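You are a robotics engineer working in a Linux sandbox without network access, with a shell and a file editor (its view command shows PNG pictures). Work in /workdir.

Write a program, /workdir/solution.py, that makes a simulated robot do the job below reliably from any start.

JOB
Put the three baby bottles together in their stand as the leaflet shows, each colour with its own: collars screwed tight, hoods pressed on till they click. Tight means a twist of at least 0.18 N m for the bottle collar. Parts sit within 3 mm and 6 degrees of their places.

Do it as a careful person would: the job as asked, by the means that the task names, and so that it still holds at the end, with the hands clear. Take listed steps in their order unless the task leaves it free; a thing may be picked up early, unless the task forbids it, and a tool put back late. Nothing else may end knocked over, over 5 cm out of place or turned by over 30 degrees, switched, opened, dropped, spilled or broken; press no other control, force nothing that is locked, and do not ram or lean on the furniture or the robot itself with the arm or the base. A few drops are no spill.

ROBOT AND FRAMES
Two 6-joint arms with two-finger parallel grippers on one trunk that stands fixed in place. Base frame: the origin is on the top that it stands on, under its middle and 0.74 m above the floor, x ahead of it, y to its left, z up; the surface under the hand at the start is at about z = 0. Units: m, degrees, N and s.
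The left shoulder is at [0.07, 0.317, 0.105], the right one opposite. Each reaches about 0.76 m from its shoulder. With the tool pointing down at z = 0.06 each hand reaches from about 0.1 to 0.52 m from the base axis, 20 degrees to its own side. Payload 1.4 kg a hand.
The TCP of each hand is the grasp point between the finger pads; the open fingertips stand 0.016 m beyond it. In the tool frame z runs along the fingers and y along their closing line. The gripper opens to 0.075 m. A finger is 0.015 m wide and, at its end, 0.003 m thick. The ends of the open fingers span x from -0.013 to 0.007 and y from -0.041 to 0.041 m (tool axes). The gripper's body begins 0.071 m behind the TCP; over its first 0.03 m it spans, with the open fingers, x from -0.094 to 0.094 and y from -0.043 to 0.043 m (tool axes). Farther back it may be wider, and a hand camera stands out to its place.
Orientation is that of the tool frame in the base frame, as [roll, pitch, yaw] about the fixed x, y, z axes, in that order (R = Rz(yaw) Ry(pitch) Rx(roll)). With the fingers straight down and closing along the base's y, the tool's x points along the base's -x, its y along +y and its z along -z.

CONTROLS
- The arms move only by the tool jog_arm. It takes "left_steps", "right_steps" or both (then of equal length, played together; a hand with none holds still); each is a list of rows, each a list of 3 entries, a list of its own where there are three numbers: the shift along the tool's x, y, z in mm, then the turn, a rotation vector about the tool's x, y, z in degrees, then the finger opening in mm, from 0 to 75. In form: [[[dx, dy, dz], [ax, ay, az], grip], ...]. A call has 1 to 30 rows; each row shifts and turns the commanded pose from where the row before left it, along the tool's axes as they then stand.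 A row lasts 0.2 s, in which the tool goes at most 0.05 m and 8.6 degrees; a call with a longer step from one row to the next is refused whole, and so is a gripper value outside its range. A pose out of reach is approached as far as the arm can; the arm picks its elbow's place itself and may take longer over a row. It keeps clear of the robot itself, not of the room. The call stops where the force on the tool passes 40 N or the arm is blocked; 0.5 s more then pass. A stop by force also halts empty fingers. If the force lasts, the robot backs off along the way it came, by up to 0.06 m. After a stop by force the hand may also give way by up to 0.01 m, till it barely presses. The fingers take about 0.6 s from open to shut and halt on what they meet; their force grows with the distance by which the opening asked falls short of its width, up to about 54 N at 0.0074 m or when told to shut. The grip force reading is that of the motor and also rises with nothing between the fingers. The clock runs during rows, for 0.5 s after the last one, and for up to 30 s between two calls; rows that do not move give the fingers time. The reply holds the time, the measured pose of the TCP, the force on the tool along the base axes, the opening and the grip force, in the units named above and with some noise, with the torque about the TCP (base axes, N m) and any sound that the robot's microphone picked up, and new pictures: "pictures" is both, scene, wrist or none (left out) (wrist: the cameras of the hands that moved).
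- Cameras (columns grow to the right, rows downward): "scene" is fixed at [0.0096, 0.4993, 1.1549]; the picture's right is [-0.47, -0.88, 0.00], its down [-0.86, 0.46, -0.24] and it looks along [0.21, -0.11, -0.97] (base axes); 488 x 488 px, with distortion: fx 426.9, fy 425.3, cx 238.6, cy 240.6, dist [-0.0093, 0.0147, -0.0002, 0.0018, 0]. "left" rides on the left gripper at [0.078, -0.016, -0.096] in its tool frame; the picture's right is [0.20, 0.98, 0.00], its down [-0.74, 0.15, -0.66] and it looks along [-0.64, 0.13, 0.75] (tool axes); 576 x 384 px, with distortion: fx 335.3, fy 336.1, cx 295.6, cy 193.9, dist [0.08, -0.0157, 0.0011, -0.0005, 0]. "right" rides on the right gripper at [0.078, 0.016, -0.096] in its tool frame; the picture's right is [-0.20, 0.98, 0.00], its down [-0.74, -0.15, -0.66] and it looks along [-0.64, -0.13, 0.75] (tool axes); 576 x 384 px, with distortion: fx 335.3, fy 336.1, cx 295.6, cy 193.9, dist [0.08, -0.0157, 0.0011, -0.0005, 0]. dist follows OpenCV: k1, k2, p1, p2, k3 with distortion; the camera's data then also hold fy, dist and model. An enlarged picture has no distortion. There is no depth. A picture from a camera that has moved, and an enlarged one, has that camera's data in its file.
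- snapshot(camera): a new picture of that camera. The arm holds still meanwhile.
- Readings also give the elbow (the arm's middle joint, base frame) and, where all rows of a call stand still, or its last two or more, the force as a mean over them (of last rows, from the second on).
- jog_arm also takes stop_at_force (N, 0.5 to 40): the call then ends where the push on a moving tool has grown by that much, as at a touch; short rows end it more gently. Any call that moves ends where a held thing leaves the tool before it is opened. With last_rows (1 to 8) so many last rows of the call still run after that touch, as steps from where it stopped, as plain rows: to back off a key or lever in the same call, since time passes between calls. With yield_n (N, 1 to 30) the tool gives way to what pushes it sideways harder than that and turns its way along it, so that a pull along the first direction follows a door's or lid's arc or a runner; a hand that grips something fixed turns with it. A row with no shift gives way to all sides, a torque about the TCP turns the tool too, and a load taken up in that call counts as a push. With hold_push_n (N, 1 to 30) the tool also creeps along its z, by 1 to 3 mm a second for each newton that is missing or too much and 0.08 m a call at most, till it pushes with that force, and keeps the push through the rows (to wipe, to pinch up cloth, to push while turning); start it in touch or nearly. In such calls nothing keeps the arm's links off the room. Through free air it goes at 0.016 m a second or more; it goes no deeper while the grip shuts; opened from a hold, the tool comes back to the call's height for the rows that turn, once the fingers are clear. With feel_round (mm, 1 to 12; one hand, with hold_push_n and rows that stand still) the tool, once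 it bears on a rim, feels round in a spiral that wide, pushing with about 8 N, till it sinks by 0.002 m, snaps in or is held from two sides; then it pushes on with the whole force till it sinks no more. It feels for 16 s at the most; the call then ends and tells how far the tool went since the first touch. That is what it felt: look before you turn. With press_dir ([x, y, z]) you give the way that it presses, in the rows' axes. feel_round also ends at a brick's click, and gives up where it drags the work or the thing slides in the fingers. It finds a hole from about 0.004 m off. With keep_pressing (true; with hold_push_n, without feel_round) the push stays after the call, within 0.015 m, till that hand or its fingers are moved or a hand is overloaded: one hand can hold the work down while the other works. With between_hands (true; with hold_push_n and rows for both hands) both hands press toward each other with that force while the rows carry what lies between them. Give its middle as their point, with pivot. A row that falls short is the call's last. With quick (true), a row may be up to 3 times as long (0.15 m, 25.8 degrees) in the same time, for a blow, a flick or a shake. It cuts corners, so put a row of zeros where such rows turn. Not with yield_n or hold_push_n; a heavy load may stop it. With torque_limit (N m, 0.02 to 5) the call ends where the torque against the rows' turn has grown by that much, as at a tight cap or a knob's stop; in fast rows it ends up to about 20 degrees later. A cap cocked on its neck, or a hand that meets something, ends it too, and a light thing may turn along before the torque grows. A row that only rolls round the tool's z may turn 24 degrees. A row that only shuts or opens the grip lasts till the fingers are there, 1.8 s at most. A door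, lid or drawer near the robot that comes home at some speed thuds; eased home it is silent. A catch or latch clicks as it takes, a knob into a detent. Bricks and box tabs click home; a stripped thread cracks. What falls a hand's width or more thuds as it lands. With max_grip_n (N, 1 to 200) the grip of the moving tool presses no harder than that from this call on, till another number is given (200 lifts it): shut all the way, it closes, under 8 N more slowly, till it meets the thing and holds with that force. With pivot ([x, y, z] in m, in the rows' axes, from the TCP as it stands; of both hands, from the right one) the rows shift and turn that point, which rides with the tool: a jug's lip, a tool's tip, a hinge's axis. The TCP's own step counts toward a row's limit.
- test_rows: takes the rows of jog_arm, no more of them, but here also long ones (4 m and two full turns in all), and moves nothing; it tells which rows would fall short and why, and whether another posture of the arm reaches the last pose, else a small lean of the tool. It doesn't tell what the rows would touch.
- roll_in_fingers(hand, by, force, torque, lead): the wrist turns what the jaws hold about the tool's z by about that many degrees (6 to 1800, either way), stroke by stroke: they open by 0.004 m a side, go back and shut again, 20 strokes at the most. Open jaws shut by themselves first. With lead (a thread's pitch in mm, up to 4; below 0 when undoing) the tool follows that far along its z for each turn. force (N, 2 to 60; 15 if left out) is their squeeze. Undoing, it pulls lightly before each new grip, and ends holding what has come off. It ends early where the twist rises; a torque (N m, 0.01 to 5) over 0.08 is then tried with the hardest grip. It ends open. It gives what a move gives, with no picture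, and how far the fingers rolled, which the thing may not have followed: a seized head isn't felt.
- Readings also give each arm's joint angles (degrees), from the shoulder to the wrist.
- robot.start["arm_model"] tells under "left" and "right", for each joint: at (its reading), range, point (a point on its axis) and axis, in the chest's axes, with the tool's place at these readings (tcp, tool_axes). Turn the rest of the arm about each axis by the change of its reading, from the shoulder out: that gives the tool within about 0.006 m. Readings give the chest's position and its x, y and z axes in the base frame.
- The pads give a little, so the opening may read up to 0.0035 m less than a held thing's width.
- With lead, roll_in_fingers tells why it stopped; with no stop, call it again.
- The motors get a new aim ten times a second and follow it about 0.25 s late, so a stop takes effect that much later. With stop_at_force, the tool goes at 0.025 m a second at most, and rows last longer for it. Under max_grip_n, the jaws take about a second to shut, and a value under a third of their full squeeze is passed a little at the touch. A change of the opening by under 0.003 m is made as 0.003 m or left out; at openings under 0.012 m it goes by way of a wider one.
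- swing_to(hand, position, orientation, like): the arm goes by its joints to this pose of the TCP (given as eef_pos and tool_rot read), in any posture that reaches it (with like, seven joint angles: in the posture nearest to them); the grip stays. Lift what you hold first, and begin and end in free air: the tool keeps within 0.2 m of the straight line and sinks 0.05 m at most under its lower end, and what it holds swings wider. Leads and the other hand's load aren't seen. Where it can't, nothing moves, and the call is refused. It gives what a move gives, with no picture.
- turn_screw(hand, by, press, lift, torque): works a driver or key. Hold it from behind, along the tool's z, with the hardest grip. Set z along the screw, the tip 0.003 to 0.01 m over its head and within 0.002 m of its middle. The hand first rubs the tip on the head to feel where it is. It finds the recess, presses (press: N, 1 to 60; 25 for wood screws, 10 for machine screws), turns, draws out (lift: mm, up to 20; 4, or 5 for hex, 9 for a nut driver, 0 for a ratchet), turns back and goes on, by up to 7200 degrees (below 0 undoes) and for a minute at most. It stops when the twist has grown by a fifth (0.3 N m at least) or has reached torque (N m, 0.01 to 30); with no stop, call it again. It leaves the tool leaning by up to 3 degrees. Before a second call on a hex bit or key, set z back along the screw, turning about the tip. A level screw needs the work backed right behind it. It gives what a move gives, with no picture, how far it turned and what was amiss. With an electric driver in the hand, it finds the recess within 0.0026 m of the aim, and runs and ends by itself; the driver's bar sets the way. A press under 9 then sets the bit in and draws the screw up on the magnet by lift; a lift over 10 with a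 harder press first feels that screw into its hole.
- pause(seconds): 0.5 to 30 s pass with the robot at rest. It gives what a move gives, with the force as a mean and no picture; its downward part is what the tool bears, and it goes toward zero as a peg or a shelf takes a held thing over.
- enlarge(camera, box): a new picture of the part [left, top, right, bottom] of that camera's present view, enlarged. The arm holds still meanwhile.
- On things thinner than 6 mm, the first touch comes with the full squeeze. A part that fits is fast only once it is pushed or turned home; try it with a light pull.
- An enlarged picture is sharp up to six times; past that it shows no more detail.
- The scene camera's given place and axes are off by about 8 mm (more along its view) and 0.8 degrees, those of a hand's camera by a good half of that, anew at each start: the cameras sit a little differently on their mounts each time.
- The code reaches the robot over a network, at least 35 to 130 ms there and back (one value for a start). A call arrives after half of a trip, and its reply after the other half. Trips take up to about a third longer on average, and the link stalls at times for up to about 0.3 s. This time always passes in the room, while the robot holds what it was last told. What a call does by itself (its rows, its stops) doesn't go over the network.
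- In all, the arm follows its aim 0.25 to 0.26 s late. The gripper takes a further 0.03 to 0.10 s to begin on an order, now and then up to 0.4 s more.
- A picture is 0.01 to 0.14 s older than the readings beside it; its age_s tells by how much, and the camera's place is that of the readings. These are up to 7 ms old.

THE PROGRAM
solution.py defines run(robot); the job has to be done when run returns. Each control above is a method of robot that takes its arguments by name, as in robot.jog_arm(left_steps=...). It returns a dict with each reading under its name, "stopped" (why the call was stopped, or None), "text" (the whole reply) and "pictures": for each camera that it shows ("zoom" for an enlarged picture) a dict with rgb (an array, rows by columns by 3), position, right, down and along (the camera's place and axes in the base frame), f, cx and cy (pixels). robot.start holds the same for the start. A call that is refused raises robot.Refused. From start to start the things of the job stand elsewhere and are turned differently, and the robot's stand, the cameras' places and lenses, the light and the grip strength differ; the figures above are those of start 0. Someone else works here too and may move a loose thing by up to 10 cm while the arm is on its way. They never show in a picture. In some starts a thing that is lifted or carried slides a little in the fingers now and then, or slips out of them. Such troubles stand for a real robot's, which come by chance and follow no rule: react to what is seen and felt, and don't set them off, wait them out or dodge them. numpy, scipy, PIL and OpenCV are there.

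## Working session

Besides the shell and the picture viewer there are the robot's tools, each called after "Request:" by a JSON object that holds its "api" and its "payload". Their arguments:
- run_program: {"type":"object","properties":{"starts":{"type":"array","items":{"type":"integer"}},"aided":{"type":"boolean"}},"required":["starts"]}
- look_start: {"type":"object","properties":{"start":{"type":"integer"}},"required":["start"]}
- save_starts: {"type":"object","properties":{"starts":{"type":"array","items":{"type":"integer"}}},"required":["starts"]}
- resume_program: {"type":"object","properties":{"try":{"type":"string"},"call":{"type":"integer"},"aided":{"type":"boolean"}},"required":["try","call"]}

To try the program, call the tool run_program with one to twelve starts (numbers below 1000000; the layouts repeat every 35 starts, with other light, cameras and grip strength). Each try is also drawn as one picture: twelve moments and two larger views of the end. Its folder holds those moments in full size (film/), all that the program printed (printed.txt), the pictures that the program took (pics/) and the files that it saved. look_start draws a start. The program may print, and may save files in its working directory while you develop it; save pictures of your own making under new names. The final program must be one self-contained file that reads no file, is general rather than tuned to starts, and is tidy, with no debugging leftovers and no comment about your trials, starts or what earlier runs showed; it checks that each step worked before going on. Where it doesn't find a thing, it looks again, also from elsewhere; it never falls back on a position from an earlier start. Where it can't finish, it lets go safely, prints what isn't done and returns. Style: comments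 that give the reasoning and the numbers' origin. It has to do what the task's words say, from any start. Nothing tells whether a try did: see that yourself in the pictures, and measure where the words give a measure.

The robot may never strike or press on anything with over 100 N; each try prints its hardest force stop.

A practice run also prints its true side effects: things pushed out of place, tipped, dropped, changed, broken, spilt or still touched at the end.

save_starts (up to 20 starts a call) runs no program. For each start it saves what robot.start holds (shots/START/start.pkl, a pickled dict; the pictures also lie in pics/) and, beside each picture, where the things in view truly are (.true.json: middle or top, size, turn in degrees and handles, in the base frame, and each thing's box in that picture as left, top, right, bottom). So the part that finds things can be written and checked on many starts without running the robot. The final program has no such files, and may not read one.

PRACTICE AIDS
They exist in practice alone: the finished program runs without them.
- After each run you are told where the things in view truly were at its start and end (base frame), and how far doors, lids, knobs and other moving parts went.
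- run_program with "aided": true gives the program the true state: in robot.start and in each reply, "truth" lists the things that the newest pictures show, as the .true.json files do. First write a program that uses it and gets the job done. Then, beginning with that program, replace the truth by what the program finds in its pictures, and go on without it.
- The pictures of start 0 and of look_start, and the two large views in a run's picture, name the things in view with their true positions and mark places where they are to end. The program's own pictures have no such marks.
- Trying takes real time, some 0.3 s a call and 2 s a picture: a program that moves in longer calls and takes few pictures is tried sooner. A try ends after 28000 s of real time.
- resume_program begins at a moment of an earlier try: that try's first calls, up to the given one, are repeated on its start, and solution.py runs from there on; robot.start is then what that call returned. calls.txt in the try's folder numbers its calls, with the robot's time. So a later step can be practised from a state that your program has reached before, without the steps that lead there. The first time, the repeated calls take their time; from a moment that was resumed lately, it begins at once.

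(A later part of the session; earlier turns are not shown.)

Request:
{"api": "run_program", "payload": {"starts": [60,61,63,64,65,2069], "aided": true}}

```text
start 60: the program ran to its end; ended at 4127 s after 1722 calls; force stops 0; side effects: none; picture: runs/060_start60/film.png
truly, at the start (base frame, m): bottle stand middle [0.32, -0.088, 0.016], turned 27.0 degrees; baby bottle middle [0.329, 0.348, 0.063], turned 82.0 degrees; bottle vent middle [0.166, 0.093, 0.012], turned 142.0 degrees; bottle teat middle [0.016, 0.124, 0.019], turned 136.0 degrees; baby bottle middle [0.352, 0.179, 0.063], turned -123.0 degrees; bottle vent middle [0.505, 0.337, 0.017], turned -83.0 degrees; bottle teat middle [0.261, 0.208, 0.027], turned -75.0 degrees; baby bottle middle [0.234, 0.325, 0.063], turned -173.0 degrees; bottle vent middle [0.452, 0.145, 0.019], turned -3.0 degrees; bottle teat middle [0.495, 0.215, 0.024], turned 119.0 degrees; bottle collar middle [0.386, -0.53, 0.019], turned 43.0 degrees; teat hood middle [0.268, -0.382, 0.032], turned -97.0 degrees; bottle collar middle [0.254, -0.47, 0.022], turned 159.0 degrees; teat hood middle [0.453, -0.392, 0.032], turned 70.0 degrees; bottle collar middle [0.341, -0.269, 0.02], turned -127.0 degrees; teat hood middle [0.098, -0.489, 0.024], turned 9.0 degrees
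truly, at the end (base frame, m): bottle stand middle [0.323, -0.093, 0.016], turned 24.0 degrees; baby bottle middle [0.243, -0.129, 0.064], turned -117.0 degrees; baby bottle middle [0.399, -0.049, 0.068], turned 91.0 degrees; bottle teat middle [0.391, -0.034, 0.148], turned 80.0 degrees; bottle collar middle [0.243, -0.129, 0.126], turned 36.0 degrees; teat hood middle [0.269, -0.369, 0.032], turned -100.0 degrees; bottle collar middle [0.323, -0.093, 0.126], turned -83.0 degrees; bottle collar middle [0.394, -0.038, 0.129], turned -173.0 degrees; teat hood middle [0.072, -0.477, 0.024], turned -4.0 degrees; drip dish middle [0.045, 0.615, 0.023], turned -90.0 degrees; wooden knob middle [-0.042, 0.615, 0.028], turned -90.0 degrees; yellow towel middle [0.234, 0.646, 0.015], its own corners [[0.129, 0.519, 0.001], [0.32, 0.528, 0.002], [0.331, 0.769, 0.001], [0.138, 0.763, 0.001]], 33% lying open; drying board middle [0.005, 0.66, 0.004], turned -90.0 degrees; drip grid middle [0.045, 0.712, 0.017], turned -90.0 degrees; drying board middle [0.327, -0.387, 0.004], turned -91.0 degrees; brush head middle [-0.042, 0.712, 0.029], turned -90.0 degrees
394 the green collar does not sit in its place
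426 the pink collar does not sit in its place
END [4.5, 2.0, 4.5] MB 249 troubles 21 calls 1722 robot 4127 wall 3867 cpu 895

start 61: the program ran to its end; ended at 1775 s after 981 calls; force stops 1, the hardest at 40 N; side effects: none; picture: runs/060_start61/film.png
truly, at the start (base frame, m): bottle stand middle [0.328, -0.014, 0.016], turned 39.0 degrees; baby bottle middle [0.352, 0.487, 0.026], turned 2.0 degrees; bottle vent middle [0.196, 0.304, 0.012], turned 176.0 degrees; bottle teat middle [0.094, 0.151, 0.019], turned -35.0 degrees; baby bottle middle [0.438, 0.361, 0.063], turned 122.0 degrees; bottle vent middle [0.352, 0.251, 0.02], turned -141.0 degrees; bottle teat middle [0.53, 0.175, 0.027], turned -167.0 degrees; baby bottle middle [0.266, 0.48, 0.026], turned -2.0 degrees; bottle vent middle [0.523, 0.287, 0.016], turned 81.0 degrees; bottle teat middle [0.458, 0.205, 0.027], turned 54.0 degrees; bottle collar middle [0.543, -0.348, 0.022], turned 179.0 degrees; teat hood middle [0.404, -0.315, 0.032], turned -123.0 degrees; bottle collar middle [0.239, -0.24, 0.019], turned 85.0 degrees; teat hood middle [0.326, -0.396, 0.032], turned 111.0 degrees; bottle collar middle [0.439, -0.238, 0.019], turned 173.0 degrees; teat hood middle [0.212, -0.363, 0.029], turned -101.0 degrees
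truly, at the end (base frame, m): bottle stand middle [0.327, -0.014, 0.016], turned 39.0 degrees; baby bottle middle [0.259, -0.069, 0.064], turned -2.0 degrees; baby bottle middle [0.328, -0.013, 0.064], turned 58.0 degrees; baby bottle middle [0.397, 0.042, 0.064], turned 109.0 degrees; bottle collar middle [0.259, -0.069, 0.12], turned -49.0 degrees; teat hood middle [0.259, -0.069, 0.15], turned -44.0 degrees; bottle collar middle [0.328, -0.013, 0.12], turned 39.0 degrees; teat hood middle [0.328, -0.013, 0.15], turned 173.0 degrees; bottle collar middle [0.397, 0.042, 0.12], turned 9.0 degrees; teat hood middle [0.397, 0.042, 0.15], turned 167.0 degrees; yellow towel middle [0.284, 0.695, 0.014], its own corners [[0.158, 0.567, 0.001], [0.37, 0.578, 0.002], [0.381, 0.819, 0.001], [0.188, 0.813, 0.001]], 34% lying open; drying board middle [0.384, -0.368, 0.004], turned -93.0 degrees; drying board middle [0.375, 0.285, 0.022], turned -90.0 degrees
311 the beige teat does not sit in its place
349 the grip on the beige teat failed at 10 mm
END [6.0, 6.0, 6.0] MB 238 troubles 6 calls 981 robot 1775 wall 2172 cpu 152

start 63: the program ran to its end; ended at 1638 s after 972 calls; force stops 0; side effects: none; picture: runs/060_start63/film.png
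truly, at the start (base frame, m): bottle stand middle [0.279, 0.203, 0.016], turned -174.0 degrees; baby bottle middle [0.25, 0.711, 0.063], turned 0.0 degrees; bottle vent middle [0.064, 0.676, 0.012], turned 92.0 degrees; bottle teat middle [0.134, 0.564, 0.027], turned -35.0 degrees; baby bottle middle [0.368, 0.7, 0.063], turned 17.0 degrees; bottle vent middle [0.227, 0.582, 0.02], turned 145.0 degrees; bottle teat middle [0.448, 0.532, 0.019], turned -101.0 degrees; baby bottle middle [0.15, 0.642, 0.063], turned -13.0 degrees; bottle vent middle [0.206, 0.477, 0.016], turned 90.0 degrees; bottle teat middle [0.325, 0.493, 0.027], turned 151.0 degrees; teat hood middle [0.284, -0.144, 0.032], turned 56.0 degrees; bottle collar middle [0.139, -0.176, 0.022], turned 12.0 degrees; teat hood middle [0.409, -0.109, 0.032], turned 50.0 degrees; bottle collar middle [0.276, -0.032, 0.022], turned 159.0 degrees; teat hood middle [0.105, -0.059, 0.032], turned -165.0 degrees; leaflet middle [0.565, 0.25, 0.133], turned -88.0 degrees
truly, at the end (base frame, m): bottle stand middle [0.279, 0.203, 0.016], turned -174.0 degrees; baby bottle middle [0.367, 0.212, 0.064], turned -156.0 degrees; baby bottle middle [0.28, 0.204, 0.064], turned -86.0 degrees; bottle vent middle [0.279, 0.204, 0.09], turned -21.0 degrees; bottle collar middle [0.367, 0.212, 0.12], turned -53.0 degrees; teat hood middle [0.367, 0.212, 0.15], turned 112.0 degrees; bottle collar middle [0.28, 0.204, 0.12], turned -24.0 degrees; teat hood middle [0.28, 0.204, 0.15], turned 88.0 degrees; bottle collar middle [0.192, 0.194, 0.12], turned -23.0 degrees; teat hood middle [0.192, 0.194, 0.15], turned -130.0 degrees; drying board middle [0.266, 0.595, 0.022], turned -96.0 degrees
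106 the green bottle is no longer where it was
354 the beige teat does not sit in its place
END [6.0, 6.0, 6.0] MB 237 troubles 5 calls 972 robot 1638 wall 2098 cpu 124

start 64: the program ran to its end; ended at 1454 s after 869 calls; force stops 1, the hardest at 40 N; side effects: none; picture: runs/060_start64/film.png
truly, at the start (base frame, m): bottle stand middle [0.378, 0.036, 0.016], turned -4.0 degrees; baby bottle middle [0.375, 0.45, 0.063], turned -90.0 degrees; bottle vent middle [0.182, 0.323, 0.012], turned -134.0 degrees; bottle teat middle [0.174, 0.433, 0.019], turned 118.0 degrees; baby bottle middle [0.439, 0.287, 0.063], turned -126.0 degrees; bottle vent middle [0.375, 0.373, 0.05], turned -90.0 degrees; bottle teat middle [0.549, 0.33, 0.023], turned 72.0 degrees; baby bottle middle [0.302, 0.479, 0.063], turned 171.0 degrees; bottle vent middle [0.534, 0.405, 0.017], turned -161.0 degrees; bottle teat middle [0.521, 0.256, 0.024], turned -147.0 degrees; bottle collar middle [0.315, -0.195, 0.022], turned -79.0 degrees; teat hood middle [0.34, -0.348, 0.032], turned 61.0 degrees; teat hood middle [0.422, -0.276, 0.032], turned 92.0 degrees; bottle collar middle [0.471, -0.367, 0.022], turned -161.0 degrees; teat hood middle [0.256, -0.309, 0.032], turned 172.0 degrees; drying board middle [0.346, -0.253, 0.004], turned -99.0 degrees
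truly, at the end (base frame, m): bottle stand middle [0.379, 0.036, 0.016], turned -4.0 degrees; baby bottle middle [0.291, 0.042, 0.064], turned -143.0 degrees; bottle teat middle [0.29, 0.041, 0.146], turned -25.0 degrees; baby bottle middle [0.379, 0.037, 0.064], turned 172.0 degrees; bottle vent middle [0.29, 0.041, 0.09], turned -169.0 degrees; baby bottle middle [0.467, 0.03, 0.064], turned 74.0 degrees; bottle vent middle [0.379, 0.037, 0.09], turned 27.0 degrees; bottle collar middle [0.291, 0.042, 0.12], turned 179.0 degrees; teat hood middle [0.291, 0.042, 0.15], turned -175.0 degrees; bottle collar middle [0.379, 0.037, 0.12], turned -107.0 degrees; teat hood middle [0.379, 0.037, 0.15], turned 138.0 degrees; bottle collar middle [0.467, 0.03, 0.12], turned 83.0 degrees; teat hood middle [0.467, 0.03, 0.15], turned 121.0 degrees; drip dish middle [0.095, 0.765, 0.023], turned -90.0 degrees; wooden knob middle [0.008, 0.765, 0.028], turned -90.0 degrees; drying board middle [0.375, 0.385, 0.022], turned -90.0 degrees
237 the left arm was out of reach
741 the pink hood does not sit in its place
END [6.0, 6.0, 6.0] MB 232 troubles 2 calls 869 robot 1454 wall 1819 cpu 86

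start 65: the program ran to its end; ended at 2154 s after 1224 calls; force stops 0; side effects: none; picture: runs/060_start65/film.png
truly, at the start (base frame, m): bottle stand middle [0.425, 0.161, 0.016], turned 54.0 degrees; baby bottle middle [0.401, 0.582, 0.063], turned 147.0 degrees; bottle vent middle [0.225, 0.418, 0.016], turned -77.0 degrees; bottle teat middle [0.079, 0.451, 0.019], turned 138.0 degrees; baby bottle middle [0.527, 0.578, 0.063], turned 23.0 degrees; bottle vent middle [0.317, 0.441, 0.02], turned 148.0 degrees; bottle teat middle [0.423, 0.371, 0.027], turned -95.0 degrees; baby bottle middle [0.259, 0.687, 0.026], turned 6.0 degrees; bottle vent middle [0.424, 0.5, 0.02], turned 162.0 degrees; bottle teat middle [0.512, 0.354, 0.024], turned 147.0 degrees; bottle collar middle [0.547, -0.094, 0.02], turned -153.0 degrees; teat hood middle [0.365, -0.062, 0.032], turned -158.0 degrees; bottle collar middle [0.268, -0.153, 0.022], turned -19.0 degrees; teat hood middle [0.438, -0.28, 0.029], turned 169.0 degrees; bottle collar middle [0.446, -0.118, 0.022], turned 120.0 degrees; teat hood middle [0.286, -0.262, 0.032], turned 175.0 degrees
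truly, at the end (base frame, m): bottle stand middle [0.425, 0.161, 0.016], turned 54.0 degrees; teat hood middle [0.426, 0.16, 0.15], turned -103.0 degrees; bottle collar middle [0.478, 0.231, 0.12], turned 82.0 degrees; teat hood middle [0.478, 0.231, 0.15], turned -64.0 degrees; drying board middle [0.375, 0.485, 0.022], turned -90.0 degrees; drip dish middle [0.095, 0.865, 0.023], turned -90.0 degrees; wooden knob middle [0.008, 0.865, 0.028], turned -90.0 degrees
451 the yellow collar does not sit in its place
712 the green hood does not sit in its place
END [6.0, 6.0, 6.0] MB 233 troubles 9 calls 1224 robot 2154 wall 2509 cpu 210

start 2069: the program ran to its end; ended at 3021 s after 1614 calls; force stops 0; side effects: none; picture: runs/060_start2069/film.png
truly, at the start (base frame, m): bottle stand middle [0.312, 0.228, 0.016], turned 19.0 degrees; baby bottle middle [0.622, 0.563, 0.026], turned 98.0 degrees; bottle vent middle [0.203, 0.614, 0.017], turned 90.0 degrees; bottle teat middle [0.111, 0.497, 0.019], turned -24.0 degrees; baby bottle middle [0.349, 0.788, 0.026], turned -173.0 degrees; bottle vent middle [0.305, 0.569, 0.02], turned 9.0 degrees; bottle teat middle [0.429, 0.683, 0.027], turned 124.0 degrees; baby bottle middle [0.254, 0.787, 0.026], turned -8.0 degrees; bottle vent middle [0.513, 0.469, 0.016], turned 38.0 degrees; bottle teat middle [0.413, 0.622, 0.027], turned -90.0 degrees; bottle collar middle [0.495, 0.075, 0.02], turned 41.0 degrees; teat hood middle [0.466, -0.18, 0.03], turned 60.0 degrees; bottle collar middle [0.209, 0.022, 0.02], turned -127.0 degrees; teat hood middle [0.347, -0.154, 0.032], turned 25.0 degrees; bottle collar middle [0.376, -0.048, 0.022], turned 113.0 degrees; teat hood middle [0.247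, -0.162, 0.03], turned 89.0 degrees
truly, at the end (base frame, m): bottle stand middle [0.312, 0.228, 0.016], turned 19.0 degrees; baby bottle middle [0.229, 0.2, 0.064], turned 164.0 degrees; bottle vent middle [0.396, 0.256, 0.09], turned -94.0 degrees; baby bottle middle [0.313, 0.228, 0.064], turned -40.0 degrees; bottle vent middle [0.313, 0.228, 0.09], turned 180.0 degrees; baby bottle middle [0.396, 0.256, 0.064], turned -5.0 degrees; bottle collar middle [0.229, 0.2, 0.12], turned 159.0 degrees; teat hood middle [0.229, 0.2, 0.15], turned 174.0 degrees; bottle collar middle [0.313, 0.228, 0.12], turned -135.0 degrees; teat hood middle [0.313, 0.228, 0.15], turned 49.0 degrees; bottle collar middle [0.396, 0.256, 0.12], turned -119.0 degrees; teat hood middle [0.396, 0.256, 0.15], turned -149.0 degrees; drying board middle [0.378, 0.587, 0.022], turned -89.0 degrees
255 no yellow bottle found
364 no yellow bottle found
END [6.0, 6.0, 6.0] MB 259 troubles 16 calls 1614 robot 3021 wall 3201 cpu 317
```

```bash
cd /workdir; cp old/solution_run038.py solution.py; for s in 60 61 63 64 65 2069; do echo "== $s"; grep -hE "ASKEW|HYP|SUPPOSE|trouble|tap|nudge|review|(teat|collar|hood) (placed|tight|clicked)" runs/060_start$s/trace.txt 2>/dev/null | cut -c1-110 | sed -E 's/ [0-9]+s\]/]/' | head -70; done | cut -c1-110 | head -330
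```

```text
== 60
[311] beige teat placed
[340] beige teat placed
[363] beige teat placed
[384] ASKEW ('collar', 'green') [3.9 4.5 0. ]
[394] HYP green collar score 0.88 share 0.93 tilt 21 [1. 0. 2.]
[394] trouble: the green collar does not sit in its place
[416] ASKEW ('collar', 'pink') [3.5 1.7 0. ]
[422] HYP pink collar score 0.41 share 0.50 tilt 26 [10.  2. -5.]
[426] trouble: the pink collar does not sit in its place
[445] ASKEW ('collar', 'yellow') [3.3 4.6 0. ]
[451] yellow collar placed
[530] green collar placed
[530] review beige teat  [ 0.24 -0.13  0.01]
[539]   look r  inspect<review gr69/5 yr75/6 yc85/9 gc79/8 e(-0.4,-4.2,0.7) t1/0 gb60/10 yb63/10
[541]   look r  inspect<review gr84/6 yr74/5 pr89/4 yc81/9 gc81/5 e(-0.8,-3.2,0.5) t1/0 gb75/10 pb8/10! y
[543]   look r  inspect<review yr74/6 yc78/8 gc75/5 e(-0.7,-3.1,0.5) t1/0 gb37/3? yb67/10
[543] review blue vent done [ 0.24 -0.13  0.01]
[546] HYP beige teat score 0.30 share 1.00 tilt 30 [-11.  -4.   3.]
[607] trouble: no beige teat found
[608] review blue vent  [ 0.24 -0.13  0.01]
[617]   look r  inspect<review gr79/3 pr58/5 yc76/6 gc81/8 gb50/10 pb22/3? yb64/3
[619]   look r  inspect<review gr71/4 yr71/4 pr58/6 bv0/8! yc74/8 gc76/9 gb65/4 pb15/7! yb46/6?
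[621]   look r  inspect<review gr59/5 yr69/6 pr73/5 gh94/3 yc78/8 gc79/7 bv0/8! gb45/6? yb35/10? pb17/3?
[621] review pink bottle done [ 0.24 -0.13  0.01]
[683] trouble: no blue vent found
[684] review pink bottle  [ 0.24 -0.13  0.01]
[694]   look r  inspect<review gr71/6 yr64/6 pr67/6 yc72/5 gc75/8 gb52/10 pb12/10! yb53/10
[697]   look r  inspect<review gr73/7 yr77/6 pr58/6 gc87/9 gb60/10 yb54/6 pb16/10!
[699]   look r  inspect<review yr81/4 yc85/9 gc84/6 yb62/7
[699] review pink ring done [ 0.24 -0.13  0.01]
[710] trouble: the right arm was stopped in row 5 (right hand): the held thing left the tool; the comman
[762] SUPPOSE ('blue', 'vent') pink -> None
[823] trouble: no blue vent found
[827] SUPPOSE ('blue', 'vent') pink -> None
[888] trouble: no blue vent found
[892] SUPPOSE ('blue', 'vent') pink -> None
[954] trouble: no blue vent found
[957] SUPPOSE ('blue', 'vent') pink -> None
[1018] trouble: no blue vent found
[1019] review yellow collar  [ 0.4  -0.05  0.01]
[1028]   look r  inspect<review gr69/5 yr82/6 yc85/9 gc85/8 gb61/10 yb65/10
[1030]   look r  inspect<review gr81/6 yr92/5 pr69/3 yc82/9 gc82/9 gb76/10 yb79/8 pb76/10 e(-1.8,-3.9,1.
[1032]   look r  inspect<review gr86/4 yr58/6 yc77/8 gc73/9 gb52/3 yb32/10?
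[1032] review yellow collar done [ 0.4  -0.06  0.01]
[1034] SUPPOSE ('blue', 'vent') pink -> None
[1098] trouble: no blue vent found
[1101] SUPPOSE ('blue', 'vent') pink -> None
[1163] trouble: no blue vent found
[1166] SUPPOSE ('blue', 'vent') pink -> None
[1228] trouble: no blue vent found
[1232] SUPPOSE ('blue', 'vent') pink -> None
[1294] trouble: no blue vent found
[1295] review yellow collar  [ 0.4  -0.06  0.01]
[1303]   look r  inspect<review gr81/6 yr79/6 pr76/6 ph91/5 yc7/5! gc85/9 pc72/3 gb63/10 yb62/9! pb71/8 
[1305]   look r  inspect<review gr74/6 yr68/6 pr76/5 gh88/4 gc82/9 yc6/5! pc77/10 gb61/10 pb64/10 e(-1.3
[1307]   look r  inspect<review gr76/6 yr86/3 gc76/3 yc7/8! gb52/10 yb18/6!
[1307] review yellow collar done [ 0.4  -0.06  0.01]
[1313] SUPPOSE ('blue', 'vent') pink -> None
[1376] trouble: no blue vent found
[1377] review yellow collar  [ 0.4  -0.06  0.01]
[1386]   look r  inspect<review gr82/6 yr78/6 pr78/6 ph94/5 yc6/5! gc78/9 pc74/4 gb61/10 yb59/9! pb65/9 
[1388]   look r  inspect<review gr63/6 yr74/6 pr75/5 gh88/4 gc83/9 pc81/9 yc9/5! gb66/10 pb67/10 e(-1.4,
[1390]   look r  inspect<review gr66/6 gc71/9 pc83/9 yc6/8! gb35/7? yb16/8! +beige teat[0.49 0.04 0.01]
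[1390] review yellow collar done [ 0.4  -0.06  0.01]
[1397] SUPPOSE ('blue', 'vent') pink -> None
[1461] trouble: no blue vent found
[1462] review yellow collar  [ 0.4  -0.06  0.01]
[1470]   look r  inspect<review gr74/3 pr56/4 yc6/8! gc71/8 pc63/9 gb59/10 yb8/3? pb65/3 e(-1.2,-3.7,1.0
[1472]   look r  inspect<review gr65/7 yr78/7 pr73/6 gc87/9 pc75/10 gb63/10 yb13/6! pb63/10 e(-1.2,-3.7,
[1474]   look r  inspect<review gr78/5 yr77/4 pr69/6 gh91/6 ph89/4 gc87/6 pc63/9 yc10/9! gb53/10 pb57/10
== 61
[302] ASKEW ('teat', 'green') [-1.5  6.   0. ]
[307] HYP beige teat score 0.54 share 0.73 tilt 19 [1. 5. 2.]
[311] trouble: the beige teat does not sit in its place
[336] beige teat placed
[349] trouble: the grip on the beige teat failed at 10 mm
[393] ASKEW ('teat', 'yellow') [-4.5  2.1  0. ]
[398] HYP beige teat score 0.67 share 0.53 tilt 22 [-8.  3.  2.]
[400] trouble: the beige teat does not sit in its place
[403] HYP beige teat score 0.47 share 0.71 tilt 25 [-4.  5. -4.]
[403] SUPPOSE ('beige', 'teat') green -> None
[427] beige teat placed
[456] beige teat placed
[477] ASKEW ('collar', 'green') [ 5.7 -1.6  0. ]
[483] green collar placed
[505] pink collar placed
[524] ASKEW ('collar', 'yellow') [ 0.8 -4.9  0. ]
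[530] yellow collar placed
[596] green collar tight
[675] pink collar tight
[751] yellow collar tight
[760] trouble: the grip on the green hood failed at 0 mm
[784] ASKEW ('hood', 'pink') [-1.8 -6.9  0. ]
[794] trouble: the pink hood does not sit in its place
[831] ASKEW ('hood', 'green') [-6.2 -1.7  0. ]
[837] green hood placed
[840] HYP pink hood score 0.73 share 0.79 tilt 23 [-5. -4.  6.]
[881] ASKEW ('hood', 'yellow') [ 6.7 -2.9  0. ]
[887] HYP yellow hood score 0.70 share 0.81 tilt 24 [14. -4.  0.]
[889] HYP yellow hood score 0.71 share 0.89 tilt 23 [12. -4. -5.]
[891] trouble: the yellow hood does not sit in its place
[911] ASKEW ('hood', 'pink') [3.1 4.  0. ]
[917] pink hood placed
[920] HYP yellow hood score 0.79 share 1.00 tilt 25 [ 3. -1.  1.]
[942] yellow hood placed
[954] green hood clicked
[966] pink hood clicked
[980] yellow hood clicked
== 63
[106] trouble: the green bottle is no longer where it was
[274] SUPPOSE ('blue', 'vent') green -> None
[345] ASKEW ('teat', 'green') [-5.9  1.9  0. ]
[350] HYP beige teat score 0.53 share 0.65 tilt 38 [ 4.  1. -2.]
[354] trouble: the beige teat does not sit in its place
[391] beige teat placed
[415] beige teat placed
[443] beige teat placed
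[469] green collar placed
[488] ASKEW ('collar', 'pink') [ 2.2 -4.3  0. ]
[496] pink collar placed
[522] yellow collar placed
[590] green collar tight
[654] pink collar tight
[723] yellow collar tight
[745] ASKEW ('hood', 'green') [0.7 5.3 0. ]
[751] green hood placed
[772] ASKEW ('hood', 'pink') [5.6 4.4 0. ]
[778] HYP pink hood score 0.72 share 0.66 tilt 24 [15.  4.  1.]
[780] HYP pink hood score 0.75 share 1.00 tilt 24 [15.  4.  2.]
[782] trouble: the pink hood does not sit in its place
[803] ASKEW ('hood', 'yellow') [-4.2  5.5  0. ]
[809] HYP yellow hood score 0.79 share 0.55 tilt 23 [-10.  11.   0.]
[812] HYP yellow hood score 0.68 share 0.72 tilt 24 [-9.  9.  0.]
[814] HYP yellow hood score 0.73 share 0.63 tilt 25 [-9.  9.  0.]
[816] HYP yellow hood score 0.69 share 0.76 tilt 24 [-9.  9.  0.]
[816] trouble: the yellow hood does not sit in its place
[818] HYP yellow hood score 0.67 share 0.76 tilt 24 [-9.  9.  0.]
[862] pink hood placed
[865] HYP yellow hood score 0.26 share 0.60 tilt 25 [-0.  9. -3.]
[891] ASKEW ('hood', 'yellow') [-4.9 -5.1  0. ]
[897] HYP yellow hood score 0.79 share 0.66 tilt 18 [-9. -6.  2.]
[899] HYP yellow hood score 0.80 share 0.90 tilt 18 [-8. -8.  3.]
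[901] trouble: the yellow hood does not sit in its place
[930] yellow hood placed
[945] green hood clicked
[958] pink hood clicked
[971] yellow hood clicked
== 64
[237] trouble: the left arm was out of reach
[291] beige teat placed
[340] beige teat placed
[366] beige teat placed
[390] ASKEW ('collar', 'green') [ 3.1 -0.2  0. ]
[395] green collar placed
[419] ASKEW ('collar', 'pink') [0.3 5.  0. ]
[425] pink collar placed
[452] yellow collar placed
[523] green collar tight
[589] pink collar tight
[690] yellow collar tight
[708] ASKEW ('hood', 'green') [-6.   2.6  0. ]
[714] green hood placed
[731] ASKEW ('hood', 'pink') [-7.1 -4.   0. ]
[739] HYP pink hood score 0.84 share 1.00 tilt 24 [-6. -6.  8.]
[741] trouble: the pink hood does not sit in its place
[767] ASKEW ('hood', 'yellow') [ 1.3 -7.8  0. ]
[773] yellow hood placed
[829] pink hood placed
[843] green hood clicked
[855] pink hood clicked
[868] yellow hood clicked
== 65
[323] beige teat placed
[353] beige teat placed
[374] beige teat placed
[399] green collar placed
[421] pink collar placed
[441] ASKEW ('collar', 'yellow') [ 1.8 -3.9  0. ]
[447] HYP yellow collar score 0.42 share 0.39 tilt 25 [11. -3.  0.]
[451] trouble: the yellow collar does not sit in its place
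[480] yellow collar placed
[547] green collar tight
[615] pink collar tight
[683] yellow collar tight
[701] ASKEW ('hood', 'green') [ 3.5 -7.8  0. ]
[707] HYP green hood score 0.72 share 0.33 tilt 22 [21. -3. -5.]
[712] trouble: the green hood does not sit in its place
[735] ASKEW ('hood', 'pink') [-3.4 -8.2  0. ]
[746] HYP pink hood score 0.68 share 1.00 tilt 24 [-6. -1.  6.]
[748] trouble: the pink hood does not sit in its place
[770] ASKEW ('hood', 'yellow') [-0.8  6.5  0. ]
[776] HYP yellow hood score 0.53 share 0.53 tilt 26 [-11.  12.   2.]
[780] trouble: the yellow hood does not sit in its place
[786] HYP pink hood score 0.71 share 1.00 tilt 23 [ 1. -1. -0.]
[791] HYP yellow hood score 0.18 share 0.52 tilt 23 [ -0. -15.  -2.]
[797] HYP yellow hood score 0.86 share 1.00 tilt 23 [0. 1. 1.]
[801] ASKEW ('hood', 'green') [-4.3 -6.2  0. ]
[807] HYP green hood score 0.26 share 0.52 tilt 26 [ 11. -11.  -3.]
[809] HYP green hood score 0.93 share 1.00 tilt 24 [ -3. -15.   0.]
[811] HYP pink hood score 0.75 share 1.00 tilt 23 [-1. -1.  2.]
[811] trouble: the green hood does not sit in its place
[813] HYP pink hood score 0.75 share 1.00 tilt 23 [-1. -2.  2.]
[874] trouble: no pink hood found
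[924] review pink collar  [0.37 0.09 0.01]
[933]   look l  inspect<review gr84/6 pr84/6 yr80/6 gc81/7 e(-0.6,-0.4,0.9) t1/0 pc49/7! yc86/8 yh88/10 
[935]   look l  inspect<review pr78/4 gh88/9 e(-3.2,2.2,2.4) t1/0 pc59/8 pb73/10
[937]   look l  inspect<review gr85/3 yr87/6 yc86/7 yb77/10
[937] review pink collar done [0.37 0.09 0.01]
[940] SUPPOSE ('pink', 'hood') pink -> 0.62
[981] ASKEW ('hood', 'yellow') [-4.6 -4.   0. ]
[991] HYP yellow hood score 0.77 share 1.00 tilt 22 [-9.  1.  7.]
[993] trouble: the yellow hood does not sit in its place
[1018] green hood placed
[1048] trouble: the fingers do not get down round the yellow hood
[1074] ASKEW ('hood', 'pink') [-2.9 -5.8  0. ]
[1080] HYP pink hood score 0.84 share 0.72 tilt 24 [ -2. -15.   1.]
[1084] trouble: the pink hood does not sit in its place
[1157] yellow hood placed
[1184] pink hood placed
[1197] green hood clicked
[1210] pink hood clicked
[1223] yellow hood clicked
== 2069
[255] trouble: no yellow bottle found
[364] trouble: no yellow bottle found
[588] beige teat placed
[612] beige teat placed
[629] ASKEW ('teat', 'yellow') [-2.4 -7.   0. ]
[634] HYP beige teat score 0.74 share 0.76 tilt 18 [ -7. -10.   3.]
[638] trouble: the beige teat does not sit in its place
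[655] trouble: the left arm was stopped in row 1 (left hand): the held thing left the tool; the commande
[690] beige teat placed
[711] green collar placed
[733] pink collar placed
[754] ASKEW ('collar', 'yellow') [-2.3 -2.6  0. ]
[764] trouble: the yellow collar does not sit in its place
[772] HYP yellow collar score 0.72 share 0.88 tilt 20 [-1. -1.  0.]
[772] trouble: the yellow collar is no longer where it was
[774] HYP yellow collar score 0.75 share 0.86 tilt 21 [-1. -1.  0.]
[780] HYP yellow collar score 0.75 share 0.89 tilt 21 [-1. -1.  0.]
[780] trouble: the yellow collar is no longer where it was
[782] HYP yellow collar score 0.76 share 0.87 tilt 21 [-1. -1.  0.]
[831] trouble: the beige teat is no longer where it was
[837] trouble: the beige teat is no longer where it was
[848] review beige teat  [0.39 0.26 0.01]
[856]   look l  inspect<review ph79/10 yr88/3 gr86/4 gc88/9 pc86/3 yc85/3 e(-2.0,0.0,-1.7) t0/0 gb81/8 y
[858]   look l  inspect<review pr80/6 gc80/8 pc79/8 gb49/4? pb64/10
[860]   look l  inspect<review yr86/7 gc83/9 yc79/10 e(-1.8,0.3,-2.0) t0/0 gb78/7 yb72/10 bt92/10! e(-5.
[860] review beige teat done [0.39 0.26 0.01]
[889] yellow collar placed
[957] green collar tight
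[1024] pink collar tight
[1092] yellow collar tight
[1114] ASKEW ('hood', 'green') [2.9 5.9 0. ]
[1124] trouble: the green hood does not sit in its place
[1153] ASKEW ('hood', 'pink') [6.  4.8 0. ]
[1159] HYP pink hood score 0.89 share 0.54 tilt 25 [11. 10.  2.]
[1164] trouble: the pink hood does not sit in its place
[1188] HYP green hood score 0.21 share 0.42 tilt 22 [14. -5. -4.]
[1188] ASKEW ('hood', 'yellow') [1.5 7.4 0. ]
[1198] HYP green hood score 0.82 share 0.32 tilt 18 [ 0. -2. -1.]
[1198] trouble: the yellow hood does not sit in its place
[1202] HYP green hood score 0.79 share 0.90 tilt 18 [1. 1. 2.]
[1202] HYP yellow hood score 0.74 share 1.00 tilt 15 [-1.  1.  1.]
[1209] HYP yellow hood score 0.31 share 0.55 tilt 32 [19.  1. -3.]
[1238] HYP yellow hood score 0.29 share 0.46 tilt 18 [20. -9.  2.]
[1238] green hood placed
[1239] HYP yellow hood score 0.08 share 0.34 tilt 20 [21. -6. -3.]
[1249] HYP yellow hood score 0.52 share 0.52 tilt 17 [ 4.  3. -1.]
[1267] pink hood placed
[1272] HYP yellow hood score 0.74 share 1.00 tilt 16 [-2.  2.  1.]
[1332] trouble: no yellow hood found
[1333] review yellow collar  [0.39 0.26 0.01]
[1341]   look l  inspect<review yr88/4 yc50/5? gh85/10 yb91/6
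[1343]   look l  inspect<review gh89/4 ph86/8
[1345]   look l  inspect<review yr82/3 gr81/6 yc37/8! gh78/10 ph74/8 gb61/8 yb63/6
[1345] review yellow collar done [0.39 0.26 0.01]
[1347] SUPPOSE ('yellow', 'hood') yellow -> 0.50
[1352] HYP yellow hood score 0.73 share 1.00 tilt 17 [-3.  3.  4.]
[1413] trouble: no yellow hood found
[1417] HYP yellow hood score 0.76 share 1.00 tilt 17 [-0. 11.  2.]
[1417] SUPPOSE ('yellow', 'hood') yellow -> None
[1477] trouble: no yellow hood found
[1478] review yellow collar  [0.39 0.26 0.01]
[1486]   look l  inspect<review yr76/6 gr78/4 yc39/8! gh78/10 gb44/9? yb61/10
[1488]   look l  inspect<review gh86/4 ph83/8
[1490]   look l  inspect<review yr88/6 gh83/6 yc53/8 gb72/7 yb71/10
[1490] review yellow collar done [0.39 0.26 0.01]
[1492] HYP yellow hood score 0.81 share 1.00 tilt 17 [ 1. 11.  0.]
[1492] SUPPOSE ('yellow', 'hood') yellow -> 0.81
[1531] ASKEW ('hood', 'yellow') [-6.   0.3  0. ]
[1537] HYP yellow hood score 0.37 share 0.55 tilt 22 [-10.  -0.   2.]
[1541] HYP yellow hood score 0.65 share 1.00 tilt 17 [-3. -2.  3.]
```

```bash
cd /workdir; cat dev/tr.sh; sh dev/tr.sh 060_start60 410 545 230 | grep -v "^$" | head -90
```

```text
#!/bin/bash
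# tr.sh RUN [from to [width]] : without a range, only the non-look lines
f=$(ls -d /workdir/runs/*$1 | tail -1)/trace.txt
if [ -z "$2" ]; then grep -v "  look\| placed$" $f | cut -c1-150 | sed 's/ [0-9]*s\] /] /'; else awk -v a=$2 -v b=$3 '{n=substr($1,2)+0} n>=a && n<=b' $f | sed 's/ [0-9]*s\] */] /; s/look //' | cut -c1-${4:-150}; fi
[411] r  watch<line_up pc*88/8 e(1.5,-4.4,2.5) t0/1 gb68/3 bt76/7 e(0.9,-3.8,1.2) t1/0 bt86/5
[413] r  watch<line_up pc*87/8 e(0.1,-4.3,2.5) t0/2 gc89/4 pb65/6 bt78/3 bt90/8
[416] r  watch<line_up pc*79/8 e(0.3,-4.5,2.3) t0/2 gc87/5 pb66/6 bt86/3 bt80/3 e(0.8,-3.8,1.2) t1/0 bt88/8
[416] ASKEW ('collar', 'pink') [3.5 1.7 0. ]
[419] let_go off [ 4.06  2.84 17.79] F [-1.6 -1.  -1.7] stopped in row 3 (right hand): the force on the to
[422] HYP pink collar score 0.41 share 0.50 tilt 26 [10.  2. -5.]
[422] r  sitting<accept gc81/9 pc48/5? e(0.5,1.3,-2.0) t0/18 gb33/3? bt75/4 bt48/4? e(1.8,6.2,0.2) t1/10 bt82/10
[424] r  inspect<sitting gr81/3 pr84/6 yc90/4 ph89/5 gc86/9 pc63/9 e(3.0,-2.6,0.1) t6/18 gb67/6 pb79/10 yb68/4 bt86/4 bt44/5? e(1.7,6.1,0.2) t1/10 bt86/9
[426] r  inspect<sitting gr60/6 yr76/6 pr73/6 yc85/8 gc83/9 pc65/9 e(2.0,-2.7,0.7) t7/18 gb62/10 pb60/10 yb45/4? bt86/4 bt81/5 e(1.6,5.6,0.1) t1/10
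[426] sits False [ 1.28 -2.76  2.71] tilt 7.5
[426] trouble: the pink collar does not sit in its place
[430] r  inspect<find gh84/10 yc88/10
[430] grip yellow collar [ 0.34 -0.27  0.02] axis [-0.    0.27  0.96] right lean 25 h 14 q [ 10.   7. 120.  51.  -9. -80.] 0.3s
[432] r  check<pick gr73/6 yr72/6 pr93/3 yc87/10 e(-0.8,-2.4,-0.7) t16/15 gb85/10 yb86/6
[435] r  check<pick gr92/5 yr88/4 yc79/10 e(-0.8,-2.5,-0.8) t16/15
[439] r  watch<pick yc*83/8 e(0.6,-2.8,-0.0) t16/16 gr72/5 yr73/5 pr89/4 gb86/8 yb81/4
[439] put yellow collar lean 25 open 0.0507 q [37. 19. 83. 53. -1. -0.]
[441] r  watch<line_up yc*84/8 e(1.3,-2.1,-2.2) t1/2 bt86/8 e(-0.1,-2.4,-2.1) t2/0
[443] r  watch<line_up yc*83/8 e(0.0,-2.6,-1.9) t0/1 bt89/7 e(-0.1,-2.4,-2.1) t2/0
[445] r  watch<line_up yc*81/8 e(-1.4,-3.1,-2.4) t0/2 yb57/3
[445] ASKEW ('collar', 'yellow') [3.3 4.6 0. ]
[448] let_go off [ 3.55  5.43 16.97] F [-1.3 -1.4 -0.6] stopped in row 3 (right hand): the force on the to
[451] r  sitting<accept yc83/3 e(0.0,-2.2,-1.0) t1/0 bt89/4 e(0.3,-1.8,-2.1) t1/0
[451] sits True [1.02 0.26 0.27] tilt 0.7
[451] yellow collar placed
[452] r  sitting<accept yc85/4
[454] r  inspect<sitting gr76/6 yr84/6 pr73/6 ph96/5 gc78/9 e(-0.1,-2.8,-0.8) t22/20 pc79/4 yc82/4 gb57/10 pb66/8 yb70/8 bt81/5
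[456] r  inspect<sitting gr76/6 yr80/3 pr66/3 gc81/10 e(-0.1,-2.8,-0.7) t22/20 pc80/3 yc83/6 gb44/10? yb66/6 bt82/4
[456] sits False [2.99 2.77 6.22] tilt 21.5
[456] grip green collar [ 0.32 -0.09  0.13] axis [0.21 0.3  0.93] left lean -10 h 13 q [-57.  29.  66.  74.  10. 105.] 10.2s
[460] l  check<pick ph94/10 gc77/9 e(-0.0,-2.7,-0.8) t22/20 pc78/9 gb68/7 pb61/5 bt86/4 e(0.3,-3.0,-0.4) t1/0 bt50/5?
[463] l  check<pick gr89/3 ph94/10 gc67/8 e(-0.0,-2.7,-0.8) t22/20 pc76/8 gb65/10 bt84/6 e(0.3,-3.1,-0.5) t1/0 bt50/3?
[467] l  watch<pick gc*82/9 e(2.2,-2.0,-0.4) t21/20 ph94/10 pc83/4 gb61/9 bt91/5 e(1.3,-0.3,-0.5) t1/0
[467] set_down green collar
[469] l  watch<set_down gc*89/9 e(-2.8,-3.3,0.3) t2/2 gr80/3 yr83/6 yb87/5
[471] let_go off [0.   0.   0.11] F [0.3 0.1 5.1] 
[474] l  set_down yr89/5 gc79/10 e(-4.0,-3.6,0.4) t1/0 yb88/3
[475] l  sitting<accept yr89/5 gc80/10 yb89/3
[478] r  inspect<sitting gr63/5 yr70/4 pr52/6 pc66/9 e(1.1,-4.6,1.7) t14/18 yc74/7 gb42/5? pb57/9 yb43/6? bt81/10 e(1.2,-0.5,-0.5) t1/0 bt50/4?
[480] r  inspect<sitting gr86/3 yr68/6 pr66/4 pc76/9 e(1.0,-4.4,1.7) t14/18 yc74/3 gc82/10 yb32/10?
[480] sits False [-0.79 -2.8   3.82] tilt 14.1
[480] grip pink collar [ 0.24 -0.13  0.13] axis [-0.07 -0.24  0.97] right lean -5 h 14 q [ 47.  -6. 107.  70.  -3. -37.] 10.7s
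[483] r  check<pick gr67/4 yr76/3 pc64/8 e(0.8,-4.3,1.8) t14/18 yc86/7 gc87/10 gb68/10 yb69/7 bt71/6 bt63/4? e(3.6,3.1,-0.9) t1/10
[486] r  check<pick gr85/5 yr72/3 pr60/3 pc70/8 e(0.8,-4.3,1.8) t15/18 yc88/4 gc89/4 gb75/7 pb62/10 yb77/6 bt62/6? e(3.8,3.4,-0.9) t1/10
[490] r  watch<pick pc*51/9 e(1.8,-5.0,1.2) t16/0 gr62/5 yr73/3 yc85/9 gc0/3? gb59/10 pb2/3? yb68/7 bt69/8 bt34/6?
[490] set_down pink collar
[492] r  watch<set_down pc*23/9! e(1.5,5.2,-6.3) t9/41
[493] r  watch<set_down pc*25/10! e(1.5,5.2,-6.3) t9/41
[498] let_go off [0.   0.   2.02] F [ 0.8 -4.1  4.6] stopped in row 4 (right hand): the force on the to
[501] r  set_down pc26/10! +pink bottle[ 0.12 -0.57  0.03] +pink bottle[ 0.13 -0.61  0.03] -pink collar
[504] l  inspect<find yr86/6 yc79/8 gc88/10 gb86/6 yb81/10 bt88/10
[504] grip green collar [0.33 0.06 0.01] axis [ 0.01 -0.01  1.  ] left lean 25 h 14 q [-41.   9. 121.  26.  -0.  -0.] 0.4s
[506] l  check<pick gr90/6 yr88/5 yc84/6 gc86/7 e(-3.6,-3.1,0.0) t1/0 gb96/8 yb95/6
[509] l  check<pick gr91/3 yr80/4 gc80/10 e(-3.5,-3.0,-0.2) t1/0 yb92/3
[513] l  watch<pick gc*87/8 e(-3.3,-1.6,-0.2) t1/1 gr88/6 yr92/3 yc91/4 gb94/9 yb86/4 bt87/3 e(1.0,-1.2,-0.5) t1/0
[513] put green collar lean 26 open 0.0507 q [-56.  27.  72.  55.   2.   5.]
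[515] l  watch<line_up gc*88/8 e(0.7,-2.1,1.0) t1/2 ph93/10 yc84/8 bt85/8 e(0.9,-1.3,-0.5) t1/0 bt14/4?
[519] l  watch<line_up gc*89/8 e(1.0,-2.5,2.1) t0/1 ph95/9 yc84/9 yb78/6 bt88/7 e(0.9,-1.5,-0.5) t1/0 bt20/8!
[522] l  watch<line_up gc*90/8 e(-0.2,-1.8,1.1) t3/4 ph90/5 yc71/9 gb73/7 yb84/10 bt24/8!
[525] l  watch<line_up gc*88/8 e(-0.9,-2.0,0.8) t0/2 gh89/4 ph90/6 yc71/9 gb67/7 pb9/3? yb84/10 bt90/3 e(-0.1,-1.6,-0.4) t1/0 bt21/8!
[527] let_go off [-2.62  1.83  1.23] F [-0.4  0.3  2.2] stopped in row 4 (left hand): the force on the too
[530] l  sitting<accept gh93/10 ph95/10 yc84/9 gc84/6 e(-1.1,-2.8,1.4) t1/0 yb62/4 bt84/5 e(-0.5,-3.3,-0.4) t1/0 bt17/7!
[530] sits True [-0.31  0.66  1.29] tilt 1.4
[530] green collar placed
[530] review beige teat  [ 0.24 -0.13  0.01]
[539] r  inspect<review gr69/5 yr75/6 yc85/9 gc79/8 e(-0.4,-4.2,0.7) t1/0 gb60/10 yb63/10
[541] r  inspect<review gr84/6 yr74/5 pr89/4 yc81/9 gc81/5 e(-0.8,-3.2,0.5) t1/0 gb75/10 pb8/10! yb70/7 bt30/10!
[543] r  inspect<review yr74/6 yc78/8 gc75/5 e(-0.7,-3.1,0.5) t1/0 gb37/3? yb67/10
[543] review blue vent done [ 0.24 -0.13  0.01]
[544] r  sitting<accept yr75/6 yc77/8 gc74/5 gb41/3? yb68/10
```

```bash
cd /workdir; sh dev/tr.sh 060_start2069 100 400 200 | grep -vE "look . +(find|inspect<find|sweep)" | head -60; sh dev/tr.sh 060_start2069 100 260 220 | grep -E "look . +(find|inspect<find)" | head -60
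```

```text
[100] l  survey pr85/8 pc83/10 yr87/7 gr87/10
[102] l  survey bv85/10 bv85/3 bt85/10 gb75/10
[104] l  survey pc88/9
[106] l  survey gc85/10 gh94/6 yc93/4 yh100/5
[108] l  survey pc93/10 ph79/6 yr90/4
[110] l  survey bt94/10 gb80/9
[112] l  survey bv90/6 pb80/10
[114] l  survey gh89/8 yc84/7 ph80/10
[116] l  survey gc91/10 yc93/10 yh94/7
[118] l  survey bv94/10 bv84/6 bt89/10 bt79/9 bt78/7
[120] l  survey bv84/10 bv68/10 bt94/9 bt80/10
[122] l  survey gc90/10 gh97/4 pr86/4 yc90/5 yh95/10
[124] l  survey bv95/3 bt95/9 bt93/10 pb71/10
[126] l  survey gh88/8 yh94/10
[128] l  survey pc86/6 yc89/4 ph76/6
[130] l  survey yr89/10 gr93/8 bv92/10
[132] l  survey gh88/4 yc88/10 ph82/9
[134] l  survey bv86/9 bv89/10 bt88/9 gb76/10
[136] l  survey bv92/10 bt94/10 bt87/10 pb80/7
[138] l  survey gc80/8 gh91/8 pr87/3 ph60/3 yh93/10
[140] l  survey pr76/10 yr70/10 gr80/10
[142] l  survey ph82/10 yh91/8
[144] l  survey pc92/9 yc90/7
[146] l  survey bv88/10 bt82/10 gb84/10
[148] l  survey bv73/10 bv88/10 bv66/10 bt74/3 pb83/10
[150] l  survey gh85/10 yc80/5 yh87/10
[152] l  survey bt96/7 bt88/8 gb86/10
[154] l  survey bv82/10 bv83/7 bv85/6 bt91/6 bt78/10 gb82/10
[154] survey 38s cpu leaflet [0.57 0.05 0.49] pegs [0.27 0.57 0.38 0.57 0.48 0.57] missing {('yellow', 'bottle')} 17
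[156] l  inspect<find bv93/4 bt94/6 gb87/10
[156] grip green bottle [0.35 0.8  0.03] axis [-0.12  0.99  0.01] left lean 120 h 68 q [ 59.  52.  55.  43. -11. -37.] 1.6s
[158] l  check<pick gb92/10 e(2.6,-0.8,-1.1) t89/90
[161] l  check<pick gb84/7 e(2.7,-0.9,-1.1) t90/90
[165] l  watch<pick gb*87/7 e(3.1,-1.7,0.2) t90/90
[165] set_down green bottle
[167] l  watch<set_down gb*86/7 e(1.3,-1.6,-1.3) t91/91 bv58/8 bt73/10
[169] let_go off [0. 0. 0.] F [-1.   0.2  5.8] 
[172] l  set_down bv69/4 bv90/10 bv61/8 bt87/5 bt74/10 gb4/9! e(35.4,-1.7,-0.8) t89/90 +green bottle[0.32 0.36 0.03]
[174] l  inspect<find pb83/10
[174] grip pink bottle [0.63 0.56 0.02] axis [ 0.99  0.13 -0.02] left lean 130 h 16 q [32. 51. 59. 35. 22. 14.] 0.8s
[176] l  check<pick pb89/10 e(-0.6,-2.5,-5.9) t91/90
[180] l  check<pick 
[186] l  watch<pick 
[186] set_down pink bottle
[188] l  watch<set_down 
[191] let_go off [0. 0. 0.] F [0.1 0.1 1. ] 
[194] l  set_down pb88/9 e(-2.7,3.2,-0.6) t90/90
[196] l  find bv96/7 bv91/10 bt88/10 bt87/10 gb2/5! gb90/5
[198] l  find gc94/6 gh95/10 pr87/7 pc86/10 yc92/10 yr87/6 gr88/9
[200] l  find gh92/7 yc87/10 ph82/10 yh92/10 pb81/10 e(-2.9,2.8,-0.5) t90/90
[202] l  find gc91/10 gh94/10 pc88/4 yc93/7 yh92/10 pb62/10 e(-2.9,2.8,-0.7) t90/90
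[204] l  find bv90/10 bv95/10 bv92/6 bt92/10 bt91/6 bt82/5 gb73/3
[206] l  find pc75/7 yr72/8 gb90/7 gb2/8! -green bottle
[208] l  find bv82/10 bv83/3 bt86/10
[210] l  find gc82/5 pr81/5 pc81/10 gr96/6 bv97/8 gb89/10
[212] l  find gc94/8 gh89/10 yc92/8 ph85/10 yh88/8 pb74/10 e(-2.7,2.4,-0.9) t90/90
[214] l  find bv94/10 bv89/8 bt95/6 bt94/10
[216] l  find gc83/10 pr94/6 pc83/10 yc93/9 yh93/10 pb79/10 e(-2.7,2.3,-0.9) t90/90
[218] l  find gc83/10 gh87/9 yh88/10 pb90/4 e(-2.7,2.2,-0.9) t90/90
[220] l  find pr73/10 yr69/10 gr71/10 bv94/3 bv84/6 gb83/10
```

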